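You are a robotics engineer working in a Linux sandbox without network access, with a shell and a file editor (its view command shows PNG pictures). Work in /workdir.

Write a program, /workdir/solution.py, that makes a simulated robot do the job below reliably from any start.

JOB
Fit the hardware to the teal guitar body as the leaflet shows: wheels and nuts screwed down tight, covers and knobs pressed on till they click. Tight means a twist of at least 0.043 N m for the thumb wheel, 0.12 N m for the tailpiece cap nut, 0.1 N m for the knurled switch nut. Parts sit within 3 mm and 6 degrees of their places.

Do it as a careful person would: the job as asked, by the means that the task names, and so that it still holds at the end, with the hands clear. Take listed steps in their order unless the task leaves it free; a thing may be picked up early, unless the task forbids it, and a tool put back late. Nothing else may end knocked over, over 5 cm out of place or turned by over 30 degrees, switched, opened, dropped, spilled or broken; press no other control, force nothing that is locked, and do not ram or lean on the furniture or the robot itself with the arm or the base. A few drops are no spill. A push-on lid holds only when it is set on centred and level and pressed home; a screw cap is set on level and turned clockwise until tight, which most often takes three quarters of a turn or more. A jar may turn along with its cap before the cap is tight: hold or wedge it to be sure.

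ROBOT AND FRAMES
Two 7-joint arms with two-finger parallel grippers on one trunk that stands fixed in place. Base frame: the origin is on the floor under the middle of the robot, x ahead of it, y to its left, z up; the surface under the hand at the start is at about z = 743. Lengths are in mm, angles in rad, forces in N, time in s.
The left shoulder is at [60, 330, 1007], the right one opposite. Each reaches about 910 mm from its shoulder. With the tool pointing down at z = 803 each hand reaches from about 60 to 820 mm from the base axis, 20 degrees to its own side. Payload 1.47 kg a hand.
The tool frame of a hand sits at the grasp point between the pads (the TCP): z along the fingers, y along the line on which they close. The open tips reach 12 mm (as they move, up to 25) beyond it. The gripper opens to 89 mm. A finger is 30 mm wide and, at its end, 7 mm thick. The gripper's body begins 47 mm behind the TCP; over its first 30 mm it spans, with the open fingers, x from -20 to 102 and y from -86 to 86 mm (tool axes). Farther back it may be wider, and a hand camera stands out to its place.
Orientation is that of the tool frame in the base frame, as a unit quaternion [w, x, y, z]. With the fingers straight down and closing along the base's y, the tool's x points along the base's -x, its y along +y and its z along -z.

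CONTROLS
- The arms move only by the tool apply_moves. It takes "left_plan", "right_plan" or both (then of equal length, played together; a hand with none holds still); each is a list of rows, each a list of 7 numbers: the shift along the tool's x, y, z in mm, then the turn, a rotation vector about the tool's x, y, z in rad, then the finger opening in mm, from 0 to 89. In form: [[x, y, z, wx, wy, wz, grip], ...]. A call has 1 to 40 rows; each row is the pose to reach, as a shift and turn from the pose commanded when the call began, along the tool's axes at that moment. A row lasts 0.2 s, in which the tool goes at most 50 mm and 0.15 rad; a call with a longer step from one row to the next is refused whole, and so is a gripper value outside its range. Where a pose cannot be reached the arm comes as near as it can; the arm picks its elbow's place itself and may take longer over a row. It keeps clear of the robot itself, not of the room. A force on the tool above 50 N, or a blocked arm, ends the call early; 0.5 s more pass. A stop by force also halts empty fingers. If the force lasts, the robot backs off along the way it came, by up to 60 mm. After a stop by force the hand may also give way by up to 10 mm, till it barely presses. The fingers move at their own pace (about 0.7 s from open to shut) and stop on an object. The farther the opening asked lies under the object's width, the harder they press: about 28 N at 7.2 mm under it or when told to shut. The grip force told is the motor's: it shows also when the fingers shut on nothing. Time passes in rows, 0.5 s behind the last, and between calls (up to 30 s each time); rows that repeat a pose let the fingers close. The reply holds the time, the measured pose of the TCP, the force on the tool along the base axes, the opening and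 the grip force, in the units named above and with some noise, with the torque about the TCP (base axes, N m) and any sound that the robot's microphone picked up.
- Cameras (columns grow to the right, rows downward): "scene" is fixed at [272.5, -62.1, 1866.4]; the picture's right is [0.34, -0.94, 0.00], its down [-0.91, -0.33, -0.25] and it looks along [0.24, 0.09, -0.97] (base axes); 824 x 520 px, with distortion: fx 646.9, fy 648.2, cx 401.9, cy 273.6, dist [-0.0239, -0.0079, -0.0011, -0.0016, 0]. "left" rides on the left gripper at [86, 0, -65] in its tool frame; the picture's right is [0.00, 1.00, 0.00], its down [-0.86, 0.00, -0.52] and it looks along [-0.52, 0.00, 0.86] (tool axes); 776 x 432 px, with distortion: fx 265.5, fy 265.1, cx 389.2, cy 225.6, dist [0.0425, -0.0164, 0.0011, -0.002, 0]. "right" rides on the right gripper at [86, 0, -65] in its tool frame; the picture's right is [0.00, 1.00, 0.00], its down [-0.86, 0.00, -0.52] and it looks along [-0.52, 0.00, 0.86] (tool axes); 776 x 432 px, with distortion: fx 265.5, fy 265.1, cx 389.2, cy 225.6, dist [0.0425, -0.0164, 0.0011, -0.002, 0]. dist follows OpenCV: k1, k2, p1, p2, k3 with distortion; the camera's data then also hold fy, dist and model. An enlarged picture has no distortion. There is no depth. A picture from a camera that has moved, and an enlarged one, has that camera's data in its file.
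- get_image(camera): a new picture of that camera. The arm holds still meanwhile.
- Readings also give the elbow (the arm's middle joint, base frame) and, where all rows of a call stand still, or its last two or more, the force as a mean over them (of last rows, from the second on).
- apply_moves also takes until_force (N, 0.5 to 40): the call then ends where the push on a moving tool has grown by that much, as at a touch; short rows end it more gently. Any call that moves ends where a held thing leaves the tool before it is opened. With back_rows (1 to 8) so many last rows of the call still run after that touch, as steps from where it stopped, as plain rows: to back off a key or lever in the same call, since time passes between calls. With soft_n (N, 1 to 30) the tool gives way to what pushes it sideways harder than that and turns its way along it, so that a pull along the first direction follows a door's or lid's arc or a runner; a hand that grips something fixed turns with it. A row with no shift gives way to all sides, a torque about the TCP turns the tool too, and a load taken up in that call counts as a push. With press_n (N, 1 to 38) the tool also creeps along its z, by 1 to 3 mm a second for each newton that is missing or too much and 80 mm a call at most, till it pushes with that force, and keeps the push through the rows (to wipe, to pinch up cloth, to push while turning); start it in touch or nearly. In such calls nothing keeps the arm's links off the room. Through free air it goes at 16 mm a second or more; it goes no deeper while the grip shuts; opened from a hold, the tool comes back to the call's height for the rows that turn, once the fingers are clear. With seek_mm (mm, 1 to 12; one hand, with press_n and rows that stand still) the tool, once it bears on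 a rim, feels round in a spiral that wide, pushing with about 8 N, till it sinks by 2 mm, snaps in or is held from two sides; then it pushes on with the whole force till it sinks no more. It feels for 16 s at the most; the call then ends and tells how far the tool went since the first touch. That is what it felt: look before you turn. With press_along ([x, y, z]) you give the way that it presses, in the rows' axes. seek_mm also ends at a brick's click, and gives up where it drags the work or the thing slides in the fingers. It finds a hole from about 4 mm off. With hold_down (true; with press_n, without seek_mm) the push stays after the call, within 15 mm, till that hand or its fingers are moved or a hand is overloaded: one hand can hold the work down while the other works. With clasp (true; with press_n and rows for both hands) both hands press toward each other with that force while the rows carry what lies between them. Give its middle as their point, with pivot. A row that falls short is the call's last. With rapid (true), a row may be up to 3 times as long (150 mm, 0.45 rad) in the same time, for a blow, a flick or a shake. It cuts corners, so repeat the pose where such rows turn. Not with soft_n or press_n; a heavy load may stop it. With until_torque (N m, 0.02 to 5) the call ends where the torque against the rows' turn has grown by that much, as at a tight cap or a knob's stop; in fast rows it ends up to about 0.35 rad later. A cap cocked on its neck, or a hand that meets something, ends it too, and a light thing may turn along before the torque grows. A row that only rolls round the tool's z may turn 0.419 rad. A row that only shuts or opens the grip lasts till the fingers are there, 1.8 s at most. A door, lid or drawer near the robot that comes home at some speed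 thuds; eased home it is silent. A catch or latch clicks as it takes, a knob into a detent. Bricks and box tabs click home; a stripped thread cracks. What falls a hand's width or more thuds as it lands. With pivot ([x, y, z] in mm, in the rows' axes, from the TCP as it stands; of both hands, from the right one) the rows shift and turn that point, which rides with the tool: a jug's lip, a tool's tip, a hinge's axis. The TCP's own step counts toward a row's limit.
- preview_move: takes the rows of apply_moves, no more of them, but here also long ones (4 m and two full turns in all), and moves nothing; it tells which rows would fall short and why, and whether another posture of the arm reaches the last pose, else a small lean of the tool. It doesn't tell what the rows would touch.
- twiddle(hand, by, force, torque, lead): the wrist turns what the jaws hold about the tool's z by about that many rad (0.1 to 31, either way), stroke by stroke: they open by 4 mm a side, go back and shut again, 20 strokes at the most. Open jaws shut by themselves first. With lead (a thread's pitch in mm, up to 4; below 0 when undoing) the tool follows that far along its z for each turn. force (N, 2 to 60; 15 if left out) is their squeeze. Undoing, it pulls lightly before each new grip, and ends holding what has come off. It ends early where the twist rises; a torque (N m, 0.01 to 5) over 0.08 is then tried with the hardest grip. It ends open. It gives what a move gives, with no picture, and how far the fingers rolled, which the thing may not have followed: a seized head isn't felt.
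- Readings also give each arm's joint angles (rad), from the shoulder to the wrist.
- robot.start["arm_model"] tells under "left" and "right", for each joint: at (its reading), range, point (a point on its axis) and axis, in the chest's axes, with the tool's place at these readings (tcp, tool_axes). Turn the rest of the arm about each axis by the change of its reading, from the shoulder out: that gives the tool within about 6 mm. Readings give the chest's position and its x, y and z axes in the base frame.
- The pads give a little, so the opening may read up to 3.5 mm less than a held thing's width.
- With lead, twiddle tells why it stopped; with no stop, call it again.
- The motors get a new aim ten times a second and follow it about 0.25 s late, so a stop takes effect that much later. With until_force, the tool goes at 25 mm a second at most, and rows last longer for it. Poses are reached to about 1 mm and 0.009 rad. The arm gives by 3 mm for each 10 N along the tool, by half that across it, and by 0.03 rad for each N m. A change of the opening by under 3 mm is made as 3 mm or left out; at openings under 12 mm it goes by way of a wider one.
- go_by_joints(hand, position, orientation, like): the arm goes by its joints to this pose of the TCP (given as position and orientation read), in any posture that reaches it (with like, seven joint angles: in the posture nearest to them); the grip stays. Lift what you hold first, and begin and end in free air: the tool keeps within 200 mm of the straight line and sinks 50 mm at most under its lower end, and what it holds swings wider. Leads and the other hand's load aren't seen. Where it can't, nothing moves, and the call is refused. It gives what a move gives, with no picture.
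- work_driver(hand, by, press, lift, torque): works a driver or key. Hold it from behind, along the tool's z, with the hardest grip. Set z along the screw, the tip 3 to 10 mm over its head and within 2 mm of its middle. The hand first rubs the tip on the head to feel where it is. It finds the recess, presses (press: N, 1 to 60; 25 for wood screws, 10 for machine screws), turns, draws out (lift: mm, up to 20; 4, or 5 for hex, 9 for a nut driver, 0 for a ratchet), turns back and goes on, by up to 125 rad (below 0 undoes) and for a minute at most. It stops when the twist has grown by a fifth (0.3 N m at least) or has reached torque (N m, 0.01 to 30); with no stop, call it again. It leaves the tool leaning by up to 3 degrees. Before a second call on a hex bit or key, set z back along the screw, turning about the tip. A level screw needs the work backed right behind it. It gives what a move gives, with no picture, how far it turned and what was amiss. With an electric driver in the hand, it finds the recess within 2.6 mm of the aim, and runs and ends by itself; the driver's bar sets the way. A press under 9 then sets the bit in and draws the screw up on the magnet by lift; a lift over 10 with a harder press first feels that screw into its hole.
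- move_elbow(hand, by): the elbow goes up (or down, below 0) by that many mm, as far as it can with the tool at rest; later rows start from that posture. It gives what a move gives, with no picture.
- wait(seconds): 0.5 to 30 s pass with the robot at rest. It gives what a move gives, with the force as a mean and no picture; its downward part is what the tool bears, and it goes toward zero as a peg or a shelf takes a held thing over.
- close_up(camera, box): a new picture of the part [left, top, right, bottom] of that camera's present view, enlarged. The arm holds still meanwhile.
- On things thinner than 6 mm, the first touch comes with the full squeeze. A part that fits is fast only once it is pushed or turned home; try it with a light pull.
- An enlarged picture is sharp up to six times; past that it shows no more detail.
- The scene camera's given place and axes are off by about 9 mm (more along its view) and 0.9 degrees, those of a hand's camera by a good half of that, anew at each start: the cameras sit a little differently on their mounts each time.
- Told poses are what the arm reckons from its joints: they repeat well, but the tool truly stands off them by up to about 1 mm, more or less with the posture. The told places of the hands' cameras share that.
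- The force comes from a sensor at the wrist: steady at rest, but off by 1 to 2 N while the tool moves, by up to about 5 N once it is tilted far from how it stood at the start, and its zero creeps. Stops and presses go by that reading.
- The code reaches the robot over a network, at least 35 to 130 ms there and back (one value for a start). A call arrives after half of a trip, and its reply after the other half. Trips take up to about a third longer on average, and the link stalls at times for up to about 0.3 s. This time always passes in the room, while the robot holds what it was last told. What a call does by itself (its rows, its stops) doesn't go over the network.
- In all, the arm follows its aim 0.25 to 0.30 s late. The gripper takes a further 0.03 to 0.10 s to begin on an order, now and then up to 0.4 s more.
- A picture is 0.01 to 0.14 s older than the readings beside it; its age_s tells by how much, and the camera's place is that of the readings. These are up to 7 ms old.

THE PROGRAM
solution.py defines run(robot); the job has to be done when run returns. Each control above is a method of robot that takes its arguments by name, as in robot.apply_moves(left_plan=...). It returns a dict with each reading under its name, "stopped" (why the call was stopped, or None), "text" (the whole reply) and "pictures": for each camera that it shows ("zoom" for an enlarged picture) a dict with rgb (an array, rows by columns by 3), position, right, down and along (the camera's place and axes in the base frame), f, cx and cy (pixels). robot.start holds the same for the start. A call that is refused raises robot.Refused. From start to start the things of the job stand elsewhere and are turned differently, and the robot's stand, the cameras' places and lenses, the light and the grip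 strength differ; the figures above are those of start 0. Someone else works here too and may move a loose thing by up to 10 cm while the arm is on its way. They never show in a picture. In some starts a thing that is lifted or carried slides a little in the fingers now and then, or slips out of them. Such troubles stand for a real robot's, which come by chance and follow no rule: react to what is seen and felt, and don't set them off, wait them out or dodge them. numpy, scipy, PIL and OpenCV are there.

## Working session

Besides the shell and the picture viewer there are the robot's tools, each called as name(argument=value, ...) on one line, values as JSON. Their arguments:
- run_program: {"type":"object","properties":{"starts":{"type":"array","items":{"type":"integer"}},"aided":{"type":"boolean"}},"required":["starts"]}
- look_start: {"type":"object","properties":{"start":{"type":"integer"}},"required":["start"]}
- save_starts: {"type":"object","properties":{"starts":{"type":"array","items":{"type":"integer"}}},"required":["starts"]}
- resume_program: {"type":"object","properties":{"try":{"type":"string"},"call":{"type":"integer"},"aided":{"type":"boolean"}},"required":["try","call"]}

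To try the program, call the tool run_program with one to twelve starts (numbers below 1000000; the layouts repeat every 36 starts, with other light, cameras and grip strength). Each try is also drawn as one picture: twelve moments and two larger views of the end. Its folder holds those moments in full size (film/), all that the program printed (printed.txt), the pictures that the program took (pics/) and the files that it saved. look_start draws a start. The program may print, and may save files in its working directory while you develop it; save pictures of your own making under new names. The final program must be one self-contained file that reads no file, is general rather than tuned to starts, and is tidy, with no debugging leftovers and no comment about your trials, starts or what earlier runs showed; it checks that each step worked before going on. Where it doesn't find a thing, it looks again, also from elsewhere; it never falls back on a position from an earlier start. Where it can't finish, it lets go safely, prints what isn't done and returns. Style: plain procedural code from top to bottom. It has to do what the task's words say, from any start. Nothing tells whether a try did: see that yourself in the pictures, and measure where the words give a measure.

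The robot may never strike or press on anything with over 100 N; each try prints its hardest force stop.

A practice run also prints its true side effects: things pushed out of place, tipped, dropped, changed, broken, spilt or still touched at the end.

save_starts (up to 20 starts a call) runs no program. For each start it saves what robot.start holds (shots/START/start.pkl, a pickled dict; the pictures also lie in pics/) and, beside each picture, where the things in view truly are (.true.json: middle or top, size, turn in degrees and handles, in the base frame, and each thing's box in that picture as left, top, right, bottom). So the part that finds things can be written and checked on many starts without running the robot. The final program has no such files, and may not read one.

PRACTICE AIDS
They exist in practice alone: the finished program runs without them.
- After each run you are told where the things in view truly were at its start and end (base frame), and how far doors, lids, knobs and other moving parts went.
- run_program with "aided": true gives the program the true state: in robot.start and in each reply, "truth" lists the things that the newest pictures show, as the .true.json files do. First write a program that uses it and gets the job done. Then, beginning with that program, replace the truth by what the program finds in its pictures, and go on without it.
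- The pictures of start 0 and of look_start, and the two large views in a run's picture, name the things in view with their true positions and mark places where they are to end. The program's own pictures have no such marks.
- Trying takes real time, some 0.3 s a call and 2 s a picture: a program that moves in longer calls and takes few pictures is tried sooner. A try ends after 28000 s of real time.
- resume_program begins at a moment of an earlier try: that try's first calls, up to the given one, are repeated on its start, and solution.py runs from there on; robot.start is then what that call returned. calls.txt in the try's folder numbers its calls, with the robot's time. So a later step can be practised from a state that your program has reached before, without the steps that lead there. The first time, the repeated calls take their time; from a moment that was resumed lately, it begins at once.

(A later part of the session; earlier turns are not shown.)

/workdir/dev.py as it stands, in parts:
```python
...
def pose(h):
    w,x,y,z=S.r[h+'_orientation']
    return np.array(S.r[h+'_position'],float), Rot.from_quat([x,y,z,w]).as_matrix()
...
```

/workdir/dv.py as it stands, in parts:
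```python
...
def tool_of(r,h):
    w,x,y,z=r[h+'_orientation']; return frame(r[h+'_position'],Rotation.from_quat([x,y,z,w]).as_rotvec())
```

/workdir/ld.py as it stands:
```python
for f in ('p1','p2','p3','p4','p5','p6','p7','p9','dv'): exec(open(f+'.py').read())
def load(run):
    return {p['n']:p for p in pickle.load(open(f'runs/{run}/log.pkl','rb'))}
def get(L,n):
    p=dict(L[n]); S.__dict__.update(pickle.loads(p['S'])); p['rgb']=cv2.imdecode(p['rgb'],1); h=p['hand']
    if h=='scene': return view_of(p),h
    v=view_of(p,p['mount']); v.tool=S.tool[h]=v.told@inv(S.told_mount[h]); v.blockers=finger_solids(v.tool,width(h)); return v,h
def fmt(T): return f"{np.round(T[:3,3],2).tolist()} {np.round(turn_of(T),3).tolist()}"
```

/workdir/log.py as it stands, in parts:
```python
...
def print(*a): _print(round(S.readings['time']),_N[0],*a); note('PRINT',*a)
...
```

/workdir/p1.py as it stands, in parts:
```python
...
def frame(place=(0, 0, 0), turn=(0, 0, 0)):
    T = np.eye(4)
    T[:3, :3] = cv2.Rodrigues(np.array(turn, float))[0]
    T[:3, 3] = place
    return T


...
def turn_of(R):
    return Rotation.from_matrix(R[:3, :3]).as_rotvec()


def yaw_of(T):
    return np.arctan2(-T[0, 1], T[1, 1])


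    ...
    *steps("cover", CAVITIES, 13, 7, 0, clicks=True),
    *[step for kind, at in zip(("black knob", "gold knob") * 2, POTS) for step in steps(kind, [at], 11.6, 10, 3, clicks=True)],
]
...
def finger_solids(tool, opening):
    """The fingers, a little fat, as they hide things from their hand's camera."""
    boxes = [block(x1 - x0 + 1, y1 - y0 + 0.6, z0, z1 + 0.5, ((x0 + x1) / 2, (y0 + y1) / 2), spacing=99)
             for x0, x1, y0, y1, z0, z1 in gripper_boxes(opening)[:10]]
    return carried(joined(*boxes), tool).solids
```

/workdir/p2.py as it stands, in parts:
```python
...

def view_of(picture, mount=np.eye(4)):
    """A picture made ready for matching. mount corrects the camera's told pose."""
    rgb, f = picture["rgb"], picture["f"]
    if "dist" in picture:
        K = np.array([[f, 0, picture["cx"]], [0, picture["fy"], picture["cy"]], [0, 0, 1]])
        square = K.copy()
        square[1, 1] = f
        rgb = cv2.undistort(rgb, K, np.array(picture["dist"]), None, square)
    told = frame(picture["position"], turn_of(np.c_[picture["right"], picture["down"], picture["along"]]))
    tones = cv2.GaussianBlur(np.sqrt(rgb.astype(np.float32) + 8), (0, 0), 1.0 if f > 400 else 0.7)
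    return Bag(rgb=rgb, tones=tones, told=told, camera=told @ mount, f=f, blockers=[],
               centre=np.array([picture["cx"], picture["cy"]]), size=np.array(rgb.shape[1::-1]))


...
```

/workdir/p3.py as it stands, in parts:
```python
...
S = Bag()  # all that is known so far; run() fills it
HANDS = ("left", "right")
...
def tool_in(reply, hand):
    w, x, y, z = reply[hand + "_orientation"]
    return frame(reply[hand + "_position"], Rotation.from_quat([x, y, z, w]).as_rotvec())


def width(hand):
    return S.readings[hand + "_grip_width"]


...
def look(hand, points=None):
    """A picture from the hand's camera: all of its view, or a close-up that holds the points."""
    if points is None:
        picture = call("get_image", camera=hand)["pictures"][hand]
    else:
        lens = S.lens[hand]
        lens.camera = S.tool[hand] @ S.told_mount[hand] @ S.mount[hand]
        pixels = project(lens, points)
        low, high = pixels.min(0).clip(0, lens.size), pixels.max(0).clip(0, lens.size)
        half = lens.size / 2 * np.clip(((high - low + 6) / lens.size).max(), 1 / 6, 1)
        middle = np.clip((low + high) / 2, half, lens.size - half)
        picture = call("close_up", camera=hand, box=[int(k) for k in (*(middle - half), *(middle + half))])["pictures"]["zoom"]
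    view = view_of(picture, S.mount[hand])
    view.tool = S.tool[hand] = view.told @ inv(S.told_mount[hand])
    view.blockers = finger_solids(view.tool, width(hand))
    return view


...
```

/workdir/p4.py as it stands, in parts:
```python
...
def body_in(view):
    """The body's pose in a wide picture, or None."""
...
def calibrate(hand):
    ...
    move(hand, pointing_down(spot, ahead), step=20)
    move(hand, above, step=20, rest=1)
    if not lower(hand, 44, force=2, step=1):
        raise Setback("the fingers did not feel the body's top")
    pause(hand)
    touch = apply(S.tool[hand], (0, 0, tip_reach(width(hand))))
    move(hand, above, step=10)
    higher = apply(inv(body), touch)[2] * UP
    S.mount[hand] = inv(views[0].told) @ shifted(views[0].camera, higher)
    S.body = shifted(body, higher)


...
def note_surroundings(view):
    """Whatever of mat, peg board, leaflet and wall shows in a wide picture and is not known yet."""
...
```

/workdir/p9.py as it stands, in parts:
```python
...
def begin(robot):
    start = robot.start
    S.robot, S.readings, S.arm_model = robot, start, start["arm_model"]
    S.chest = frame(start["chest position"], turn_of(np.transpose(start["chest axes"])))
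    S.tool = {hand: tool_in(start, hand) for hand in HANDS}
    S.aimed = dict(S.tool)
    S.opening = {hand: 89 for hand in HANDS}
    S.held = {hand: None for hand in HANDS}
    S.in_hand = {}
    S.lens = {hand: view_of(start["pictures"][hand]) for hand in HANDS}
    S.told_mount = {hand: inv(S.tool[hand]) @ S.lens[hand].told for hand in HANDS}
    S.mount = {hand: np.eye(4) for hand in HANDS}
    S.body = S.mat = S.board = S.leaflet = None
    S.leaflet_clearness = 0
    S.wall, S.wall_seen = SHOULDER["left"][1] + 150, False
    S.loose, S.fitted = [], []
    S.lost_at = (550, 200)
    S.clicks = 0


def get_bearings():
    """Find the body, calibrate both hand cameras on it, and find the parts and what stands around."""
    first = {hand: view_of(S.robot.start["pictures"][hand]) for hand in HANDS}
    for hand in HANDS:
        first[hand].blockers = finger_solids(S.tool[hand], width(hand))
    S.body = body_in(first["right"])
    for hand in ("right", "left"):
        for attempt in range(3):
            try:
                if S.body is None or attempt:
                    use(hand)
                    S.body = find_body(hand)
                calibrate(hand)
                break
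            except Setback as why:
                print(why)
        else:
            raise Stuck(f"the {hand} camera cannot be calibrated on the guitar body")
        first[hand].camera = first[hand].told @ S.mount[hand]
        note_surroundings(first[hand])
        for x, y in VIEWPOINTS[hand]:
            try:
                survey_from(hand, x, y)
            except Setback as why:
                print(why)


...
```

```bash
cd /workdir; cat > tr <<'EOF'
#!/bin/bash
# tr RUN from to : compact trace
awk -v a=$2 -v b=$3 '{ if ($1 ~ /^[0-9]+$/) n=$1; if (n>=a && n<=b) print }' /workdir/runs/$1/trace.txt | sed -E 's/ apply_m / /; s/ M \[[^]]*\]//; s/ hd .* gap -?[0-9]+//; s/<[a-z_<]*//; s/stopped in row ([0-9]+) \([a-z]+ hand\):/r\1/; s/, /,/g' | grep -v -E '^[0-9]+ (close_up|get_image)' | cut -c1-${4:-200}
EOF
chmod +x tr; ./tr 024_start3 160 205
```

```text
162 152.4 l travel [429.8,329.6,1270.3] F [0.0,0.1,-0.4] w 88.5 
163 155.9 r travel [540.3,-390.5,828.1] F [0.0,0.1,0.0] w 52.4 
   > approach pickup right cost 2 pitch 0 opening 43 [540.81,-390.36,740.22] [0.0,0.003,3.107]
PRINT 8 the pickup is not where it was
165 158.0 r travel [422.1,-389.4,827.2] F [0.1,0.2,-0.1] w 52.4 
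   > approach pickup right cost 3 pitch 0 opening 43 [422.07,-389.49,740.28] [-0.001,-0.0,0.154]
   > see_again pickup change 2.41 clear 0.87 [421.57,-387.52,739.64] [-0.0,0.003,0.158]
167 159.7 r settle_on [421.5,-388.1,791.5] F [0.0,0.1,0.0] w 42.6 
   > see_again pickup change 0.59 clear 0.87 [421.46,-387.5,740.16] [-0.0,0.004,0.159]
169 160.8 r settle_on [421.4,-388.1,790.4] F [-0.2,0.4,0.0] w 42.6 
170 162.6 r lower [421.9,-387.2,778.9] F [-0.1,0.0,0.0] w 42.6 
171 164.1 r pause [421.7,-387.2,778.8] F [-0.1,0.1,0.1] w 28.9 
172 165.1 r pause [421.7,-387.2,778.8] F [-0.1,0.2,0.0] w 28.9 
173 166.5 r rise [421.4,-387.8,798.9] F [-0.1,0.3,-1.6] w 28.9 
174 169.6 r travel [540.1,-119.2,836.5] F [-0.2,0.0,-1.6] w 28.9 
   > see_body change 0.90 [539.28,-119.38,785.31] [0.001,-0.001,-0.001]
   > aim share 0.90 hand [-0.29,1.02,38.58] [0.002,-0.009,0.008] body [539.15,-119.54,785.41] [0.001,-0.001,-0.001] part-on-body [1.03,1.51,12.18] [0.013,-0.014,3.14]
177 170.8 r settle_on [539.5,-118.6,828.1] F [0.0,0.5,-1.3] w 28.9 
   > aim share 0.90 hand [-0.27,1.09,38.55] [0.0,-0.009,0.008] body [538.93,-119.6,785.5] [0.001,-0.001,-0.001] part-on-body [0.31,2.27,3.89] [0.013,-0.011,3.141]
179 171.9 r settle_on [538.6,-118.8,825.5] F [-0.1,0.4,-1.4] w 28.9 
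180 173.2 r lower [538.6,-118.5,824.1] F [0.1,0.1,-0.2] w 28.9 r4 TOUCH
181 174.4 r lower [539.5,-118.2,824.0] F [0.3,0.3,0.5] w 28.9 r3 TOUCH
182 175.5 r lower [539.5,-118.1,824.0] F [0.3,0.4,0.5] w 28.9 r3 TOUCH
   > ease_down False [0.39,0.48,-0.06] [0.013,-0.002,3.141]
183 176.5 r rise [539.3,-119.2,827.6] F [-0.1,0.1,-1.7] w 28.9 
184 177.5 r settle_on [539.3,-118.8,828.1] F [0.0,0.3,-1.6] w 28.9 
   > aim share 0.87 hand [-0.29,1.12,38.53] [-0.001,-0.012,0.007] body [539.2,-119.79,785.5] [0.001,-0.001,-0.001] part-on-body [0.12,1.89,3.87] [-0.003,0.011,-3.14]
186 178.6 r settle_on [539.0,-118.8,825.7] F [0.0,0.4,-1.6] w 28.9 
187 179.9 r lower [539.4,-119.0,824.5] F [0.0,0.1,0.0] w 28.9 r3 TOUCH
188 181.0 r lower [539.5,-119.0,824.5] F [-0.2,0.1,0.1] w 28.9 r3 TOUCH
189 182.2 r lower [539.5,-119.0,824.4] F [-0.3,0.0,0.2] w 28.9 r3 TOUCH
   > ease_down False [0.4,-0.1,0.36] [-0.004,0.007,-3.141]
190 183.2 r rise [539.7,-118.5,827.1] F [-0.2,0.3,-1.7] w 28.9 
191 184.2 r settle_on [539.5,-118.4,828.2] F [-0.1,0.3,-1.7] w 28.9 
   > aim share 0.88 hand [-0.3,1.13,38.52] [-0.001,-0.013,0.007] body [538.98,-119.5,785.57] [0.001,-0.001,-0.001] part-on-body [0.82,1.91,3.97] [-0.001,-0.003,-3.139]
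193 185.3 r settle_on [539.5,-118.3,825.5] F [0.0,0.3,-1.6] w 28.9 
194 186.6 r lower [539.8,-118.1,824.5] F [-0.2,0.2,-0.1] w 28.9 r3 TOUCH
195 187.7 r lower [539.7,-118.1,824.6] F [0.1,0.3,-0.4] w 28.9 r3 TOUCH
196 188.9 r lower [539.5,-118.3,824.3] F [0.2,0.1,0.1] w 28.9 r3 TOUCH
   > ease_down False [0.54,-0.01,0.21] [-0.01,-0.006,-3.139]
197 189.9 r rise [539.2,-118.2,827.5] F [-0.1,0.2,-1.7] w 28.9 
198 190.9 r settle_on [538.2,-118.7,828.2] F [0.0,0.4,-1.8] w 28.9 
   > aim share 0.90 hand [-0.32,1.13,38.53] [-0.001,-0.014,0.007] body [539.08,-119.64,785.62] [0.001,-0.001,-0.001] part-on-body [-0.46,1.87,4.02] [0.001,0.005,-3.138]
200 192.0 r settle_on [538.3,-118.7,825.7] F [0.0,0.3,-1.5] w 28.9 
201 193.2 r lower [538.9,-118.6,824.4] F [-0.1,0.0,-0.4] w 28.9 r3 TOUCH
202 194.4 r lower [538.9,-118.7,824.3] F [0.2,-0.1,-0.2] w 28.9 r3 TOUCH
203 195.7 r lower [538.8,-118.8,824.2] F [0.1,0.1,0.0] w 28.9 r3 TOUCH
   > ease_down False [-0.28,-0.13,0.05] [0.011,-0.004,3.138]
204 196.7 r rise [538.0,-118.8,827.7] F [0.0,0.3,-1.9] w 28.9 
205 197.6 r settle_on [539.1,-118.6,828.3] F [0.1,0.3,-1.7] w 28.9 
```

```bash
cd /workdir && cat > t10.py <<'EOF'
exec(open('ld.py').read())
L=load('024_start3')
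for n in list(L)[::9][:14]:
    v,h=get(L,n)
    print(n,h,L[n]['tag'][:20],fmt(inv(tool_of(L[n]['r'],h))@v.tool),fmt(inv(tool_of(L[n]['r'],h))@v.told))
print({h:fmt(S.told_mount[h]) for h in HANDS},{h:fmt(S.mount[h]) for h in HANDS})
print({k:v for k,v in L[n].items() if k in('position','right','down','along','age_s')})
EOF
python3 t10.py
```

```text
5 right look<calibrate<get_b [0.65, -1.68, 0.15] [0.005, 0.001, 0.001] [86.95, -0.52, -64.45] [-0.422, -0.427, 1.53]
104 left look<calibrate<get_b [0.14, -0.26, -0.2] [-0.0, -0.001, -0.001] [86.04, -0.9, -65.54] [-0.429, -0.425, 1.53]
176 right look<aim<seat<one [0.29, -1.89, 0.32] [0.003, -0.002, -0.001] [86.76, -1.01, -64.05] [-0.426, -0.427, 1.528]
241 right look<see_body<bring< [0.19, -1.56, 0.47] [0.005, -0.001, 0.002] [86.6, -0.37, -63.98] [-0.424, -0.428, 1.531]
297 right look<aim<seat<one [0.01, -1.93, -0.04] [0.006, 0.001, -0.001] [86.29, -0.84, -64.66] [-0.422, -0.427, 1.529]
342 left look<inspect<one [1.06, 0.52, -0.28] [0.006, -0.0, -0.001] [86.9, 0.27, -65.7] [-0.424, -0.429, 1.528]
387 left look<aim<seat<one [0.88, 0.36, -0.22] [0.005, -0.001, -0.002] [86.76, 0.0, -65.58] [-0.425, -0.428, 1.528]
429 left look<aim<seat<one [1.33, 0.16, -0.16] [0.004, 0.0, -0.001] [87.13, -0.16, -65.63] [-0.425, -0.427, 1.529]
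490 left look<aim<seat<one [1.19, 0.09, -0.05] [0.005, -0.0, -0.002] [87.04, -0.21, -65.46] [-0.425, -0.428, 1.528]
{'left': '[85.83, -0.5, -65.43] [-0.428, -0.425, 1.531]', 'right': '[86.34, 0.76, -64.55] [-0.427, -0.423, 1.531]'} {'left': '[-0.09, -5.11, -6.65] [0.003, 0.001, -0.007]', 'right': '[-0.81, -3.4, -1.01] [-0.005, -0.007, 0.015]'}
{'position': array([514.5,   6.8, 897.5]), 'right': array([-0.2544, -0.9671,  0.0028]), 'down': array([-0.846 ,  0.2239,  0.4839]), 'along': array([-0.4687,  0.1208, -0.8751]), 'age_s': 0.076}
```

```bash
cd /workdir && cat > t10.py <<'EOF'
exec(open('ld.py').read())
a=np.arctan2(.52,.86)
NOM=None
for run in ('024_start3','020_start1'):
  L=load(run); st=pickle.load(open(f'shots/{run.split("start")[1]}/start.pkl','rb'))
  for h in HANDS:
    rows=[(tool_of(st,h),view_of(st['pictures'][h]).told,st[h+'_joint angles'],'start')]
    for n in L:
        p=L[n]
        if p['hand']==h and ('calib' in p['tag'] or 'survey' in p['tag'][:12]) and len(rows)<7:
            rows.append((tool_of(p['r'],h),frame(p['position'],turn_of(np.c_[p['right'],p['down'],p['along']])),p['r'][h+'_joint angles'],p['tag'][5:9]))
    for T,C,q,tag in rows:
        if NOM is None: NOM=frame((86,0,-65),turn_of(np.c_[(0,1,0),(-np.cos(.547),0,-np.sin(.547)),(-np.sin(.547),0,np.cos(.547))]))
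        D=C@inv(NOM); 
        print(run[-6:],h,tag,'hd %.1f'%yaw_of(T),'base',np.round(D[:3,3]-T[:3,3],1),np.round(1000*turn_of(D@inv(T))),'tool',np.round((inv(T)@D)[:3,3],1),np.round(1000*turn_of(inv(T)@D)))
EOF
python3 t10.py
```

```text
start3 left start hd -0.0 base [-0.  -0.5  0.2] [ 3.  3. -2.] tool [ 0.  -0.5 -0.2] [-3.  3.  2.]
start3 left cali hd 2.5 base [ 0.8 -0.6  0.3] [-1. -3. -2.] tool [ 1.  -0.1 -0.3] [1. 3. 2.]
start3 left cali hd 2.5 base [ 1.  -0.5  0.4] [ 1. -3. -1.] tool [ 1.1 -0.3 -0.4] [3. 1. 1.]
start3 left cali hd 0.4 base [ 0.1 -0.8  0.4] [ 2.  3. -1.] tool [ 0.2 -0.8 -0.4] [-3.  2.  1.]
start3 left cali hd -1.7 base [0.6 0.3 0.1] [ 6. -1. -2.] tool [ 0.3  0.6 -0.1] [0. 6. 2.]
start3 left surv hd 2.8 base [ 1.2 -0.2  0.3] [ 2. -4. -1.] tool [ 1.3 -0.2  0.1] [2. 3. 1.]
start3 left surv hd 3.1 base [ 1.3 -0.1  0.4] [ 2. -4. -3.] tool [ 1.4  0.  -0. ] [1. 4. 3.]
start3 right start hd 0.0 base [-0.6  0.8 -0.8] [ 3.  4. -1.] tool [0.6 0.8 0.8] [-3.  4.  1.]
start3 right cali hd -2.6 base [ 0.7  1.4 -1. ] [ 5. -3. -2.] tool [ 1.3 -0.8  1. ] [2. 5. 2.]
start3 right cali hd -2.6 base [ 0.4  1.2 -1.2] [ 4. -4. -1.] tool [ 1.  -0.8  1.2] [1. 6. 1.]
start3 right cali hd 1.6 base [ 0.3  0.2 -0.8] [-3.  0.  0.] tool [-0.2 -0.3  0.8] [-0.  3. -0.]
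start3 right cali hd -0.5 base [-0.5  1.2 -0.9] [ 5.  4. -2.] tool [1.  0.7 0.8] [-2.  6.  2.]
start3 right surv hd -2.7 base [ 1.   1.3 -1.2] [ 5. -3. -0.] tool [ 1.  -0.8  1.5] [3. 5. 1.]
start3 right surv hd -2.9 base [ 1.   1.2 -0.7] [ 2. -3. -2.] tool [ 1. -1.  1.] [1. 4. 2.]
start1 left start hd -0.0 base [-0.3  0.9  0.5] [-0.  2.  1.] tool [ 0.3  0.9 -0.5] [ 0.  2. -1.]
start1 left cali hd 2.4 base [0.8 0.3 0.4] [-1. -4. -0.] tool [ 0.4 -0.7 -0.4] [2. 4. 0.]
start1 left cali hd 2.4 base [0.8 0.4 0.3] [-1. -4. -0.] tool [ 0.3 -0.8 -0.3] [2. 3. 0.]
start1 left cali hd 0.3 base [-0.2  0.6  0.5] [0. 4. 3.] tool [-0.   0.6 -0.5] [-2.  3. -3.]
start1 left cali hd -1.8 base [0.5 1.2 0.3] [ 3. -1.  0.] tool [ 1.3  0.3 -0.3] [-1.  4. -0.]
start1 left surv hd 2.8 base [1.1 0.5 0.6] [-1. -4.  1.] tool [ 1.  -0.8 -0.3] [ 1.  4. -0.]
start1 left surv hd 3.1 base [1.2 0.6 0.7] [ 1. -3.  2.] tool [ 1.3 -0.7 -0.3] [ 2.  3. -1.]
start1 right start hd -0.0 base [-1.6 -0.1 -0.9] [-0.  2.  1.] tool [ 1.6 -0.1  0.9] [ 0.  2. -1.]
start1 right cali hd -2.6 base [-0.4  0.7 -1.3] [ 2. -4.  2.] tool [ 0.  -0.8  1.3] [-0.  4. -2.]
start1 right cali hd -2.6 base [-0.3  0.2 -0.9] [ 2. -4.  2.] tool [-0.2 -0.3  0.9] [-0.  4. -2.]
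start1 right cali hd 1.6 base [-1.1 -0.4 -1. ] [-5. -0.  0.] tool [0.4 1.2 1. ] [ 0.  5. -0.]
start1 right cali hd -0.5 base [-1.2  0.6 -0.9] [0. 3. 2.] tool [ 1.4 -0.   0.9] [ 1.  3. -2.]
start1 right surv hd -2.7 base [-0.2  0.2 -0.8] [ 1. -6. -1.] tool [-0.4 -0.3  0.8] [-2.  6.  1.]
start1 right surv hd -2.9 base [-0.2  0.1 -0.7] [ 1. -3.  1.] tool [-0.3 -0.2  0.7] [ 1.  3. -0.]
```

```bash
cd /workdir && python3 - <<'EOF'
s=open('p2.py').read()
s=s.replace('''def view_of(picture, mount=np.eye(4)):
    """A picture made ready for matching. mount corrects the camera's told pose."""''','''def view_of(picture):
    """A picture made ready for matching."""''').replace('told=told, camera=told @ mount,','told=told, camera=told,')
open('p2.py','w').write(s)
s=open('p3.py').read()
s=s.replace('S.tool[hand] @ S.told_mount[hand] @ S.mount[hand]','S.tool[hand] @ S.mount[hand]')
s=s.replace('''    view = view_of(picture, S.mount[hand])
    view.tool = S.tool[hand] = view.told @ inv(S.told_mount[hand])
    view.blockers = finger_solids(view.tool, width(hand))
    return view
''','''    return hand_view(hand, picture, S.tool[hand], width(hand))


def hand_view(hand, picture, tool, opening):
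    """The camera's pose is taken from the tool's, so that what is seen and what is read agree."""
    view = view_of(picture)
    view.tool, view.blockers = tool, finger_solids(tool, opening)
    view.told = view.camera = tool @ S.mount[hand]
    return view
''')
open('p3.py','w').write(s)
s=open('p4.py').read()
s=s.replace("S.mount[hand] = inv(views[0].told) @ shifted","S.mount[hand] = inv(views[0].tool) @ shifted")
open('p4.py','w').write(s)
s=open('p9.py').read()
s=s.replace('''    S.told_mount = {hand: inv(S.tool[hand]) @ S.lens[hand].told for hand in HANDS}
    S.mount = {hand: np.eye(4) for hand in HANDS}
''','''    S.mount = {hand: inv(S.tool[hand]) @ S.lens[hand].told for hand in HANDS}
''')
s=s.replace('''def get_bearings():''','''def first_view(hand):
    start = S.robot.start
    return hand_view(hand, start["pictures"][hand], tool_in(start, hand), start[hand + "_grip_width"])


def get_bearings():''')
s=s.replace('''    first = {hand: view_of(S.robot.start["pictures"][hand]) for hand in HANDS}
    for hand in HANDS:
        first[hand].blockers = finger_solids(S.tool[hand], width(hand))
    S.body = body_in(first["right"])
''','''    S.body = body_in(first_view("right"))
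''').replace('''        first[hand].camera = first[hand].told @ S.mount[hand]
        note_surroundings(first[hand])
''','''        note_surroundings(first_view(hand))
''')
open('p9.py','w').write(s)
s=open('ld.py').read()
s=s.replace("v=view_of(p,p['mount']); v.tool=S.tool[h]=v.told@inv(S.told_mount[h]); v.blockers=finger_solids(v.tool,width(h)); return v,h","return hand_view(h,p,S.tool[h],width(h)),h")
open('ld.py','w').write(s)
EOF
./tr 024_start3 368 420 230 | grep -v -E "travel|rise|settle_on|see_"; ./tr 024_start3 500 515 230| grep -v -E "travel|rise|settle_on|see_"
```

```text
368 379.5 l lower [468.3,65.5,824.2] F [-0.2,0.1,-0.2] w 24.7 r4 TOUCH
369 380.5 l lower [468.5,65.5,824.2] F [-0.5,0.2,-0.3] w 24.7 r2 TOUCH
370 381.5 l lower [468.5,65.5,824.1] F [-0.3,0.3,0.0] w 24.7 r2 TOUCH
   > ease_down False [-71.83,186.05,11.06] [-0.005,-0.01,2.879]
   > aim share 0.85 hand [-1.47,-0.2,28.77] [-0.005,-0.015,0.0] body [539.69,-119.76,784.08] [0.001,0.0,0.002] part-on-body [-70.48,185.58,16.18] [0.01,-0.001,2.88]
375 385.8 l lower [469.1,65.6,824.6] F [-0.8,0.1,0.1] w 24.7 r3 TOUCH
376 386.9 l lower [469.0,65.6,824.6] F [-0.8,0.2,0.0] w 24.7 r3 TOUCH
377 388.0 l lower [469.0,65.6,824.6] F [-0.6,0.2,0.2] w 24.7 r3 TOUCH
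   > ease_down False [-71.26,186.13,11.55] [-0.001,0.0,2.879]
   > aim share 0.87 hand [-1.64,-0.21,28.74] [-0.005,-0.029,0.0] body [539.68,-119.59,784.09] [0.001,0.0,0.002] part-on-body [-70.98,185.43,15.88] [0.017,-0.008,2.88]
382 392.3 l lower [467.5,65.8,823.9] F [-0.9,0.0,-0.2] w 24.7 r4 TOUCH
383 393.5 l lower [467.4,65.8,823.8] F [-0.8,0.1,0.1] w 24.7 r3 TOUCH
384 394.6 l lower [467.4,65.9,823.8] F [-0.7,0.0,-0.1] w 24.7 r3 TOUCH
   > ease_down False [-72.62,186.2,10.75] [-0.002,0.0,2.879]
   > aim share 0.86 hand [-1.69,-0.21,28.72] [-0.005,-0.033,0.0] body [539.66,-119.56,784.09] [0.001,0.0,0.002] part-on-body [-70.64,185.99,15.6] [0.001,-0.006,2.881]
389 399.8 l lower [467.6,65.9,816.6] F [-0.3,0.2,0.6] w 24.7 r7 TOUCH
   > ease_down True [-72.45,186.13,3.56] [0.004,0.002,2.879]
390 401.6 l press [468.1,65.9,815.8] F [-6.3,4.4,15.3] w 24.7 
391 403.4 l press [469.3,66.0,810.8] F [-4.8,4.7,19.0] w 24.7 heard: snap
392 404.8 l pause [469.2,66.1,810.5] F [-0.4,0.2,0.1] w 33.1 
   > inspect black knob share 0.94 [-71.93,186.13,2.45] [-0.01,0.013,-0.0] TRUTH [('k knob',[468.0,66.0,794.0],140.0,0,[787.0,801.0])]
PRINT 12 black knob seated 1 [-71.93,186.13,2.45] [-0.01,0.013,-0.0]
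CHECKPOINT 13 gold knob 396
   > approach gold knob left cost 1 pitch 0 opening 39 [540.54,328.34,740.17] [0.0,-0.0,0.0]
402 415.6 l lower [540.2,328.6,768.3] F [-0.3,0.0,0.0] w 39.1 
403 417.2 l pause [540.2,328.6,768.3] F [-0.3,0.1,0.1] w 24.3 
404 418.2 l pause [540.2,328.6,768.3] F [-0.3,0.0,0.2] w 24.3 
   > aim share 0.84 hand [-1.07,-0.19,28.73] [-0.007,-0.008,0.0] body [539.71,-119.77,784.16] [0.0,0.0,0.001] part-on-body [-107.08,147.43,26.31] [0.017,0.003,2.885]
   > aim share 0.90 hand [-1.14,-0.19,28.77] [-0.007,-0.01,0.0] body [539.65,-119.76,784.17] [0.0,0.0,0.001] part-on-body [-105.81,147.86,15.57] [-0.001,-0.009,2.876]
415 430.2 l lower [433.2,28.0,824.0] F [-0.7,0.3,0.2] w 24.3 r3 TOUCH
416 431.4 l lower [433.2,27.9,824.1] F [-0.3,0.1,0.2] w 24.3 r3 TOUCH
417 432.5 l lower [433.2,28.0,824.0] F [-0.3,0.1,0.1] w 24.3 r3 TOUCH
   > ease_down False [-107.1,148.5,11.0] [0.0,-0.003,2.884]
   > aim share 0.90 hand [-1.22,-0.19,28.79] [-0.007,-0.014,0.0] body [539.67,-119.49,784.19] [0.0,0.0,0.001] part-on-body [-105.8,147.36,15.93] [0.005,-0.01,2.885]
   > aim share 0.89 hand [-1.59,-0.24,28.66] [-0.001,-0.052,0.0] body [539.5,-119.6,783.99] [-0.0,0.0,0.001] part-on-body [-106.12,147.36,15.56] [0.007,-0.006,2.885]
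505 516.9 l lower [432.1,28.2,816.2] F [-0.5,-0.1,0.8] w 24.3 r7 TOUCH
   > ease_down True [-107.22,148.22,3.49] [-0.004,-0.002,2.883]
506 518.7 l press [432.5,28.1,815.4] F [-6.2,4.7,14.8] w 24.3 
507 520.5 l press [433.7,28.1,810.5] F [-6.0,6.7,23.6] w 24.3 heard: snap
508 521.9 l pause [433.6,28.2,810.3] F [-0.6,0.0,0.9] w 33.4 
   > inspect gold knob share 0.95 [-106.94,148.0,2.91] [0.004,0.01,0.0] TRUTH [('d knob',[433.0,28.0,794.0],-75.0,0,[787.0,801.0])]
PRINT 13 gold knob seated 1 [-106.94,148.0,2.91] [0.004,0.01,0.0]
```

```bash
cd /workdir && sed -i 's/steps(kind, \[at\], 11.6, 10, 3, clicks=True)/steps(kind, [at], 11.6, 6, 2.3, clicks=True)/' p1.py && ./mk log.py e14.py && grep -n told_mount solution.py
```

```text
(no output)
```

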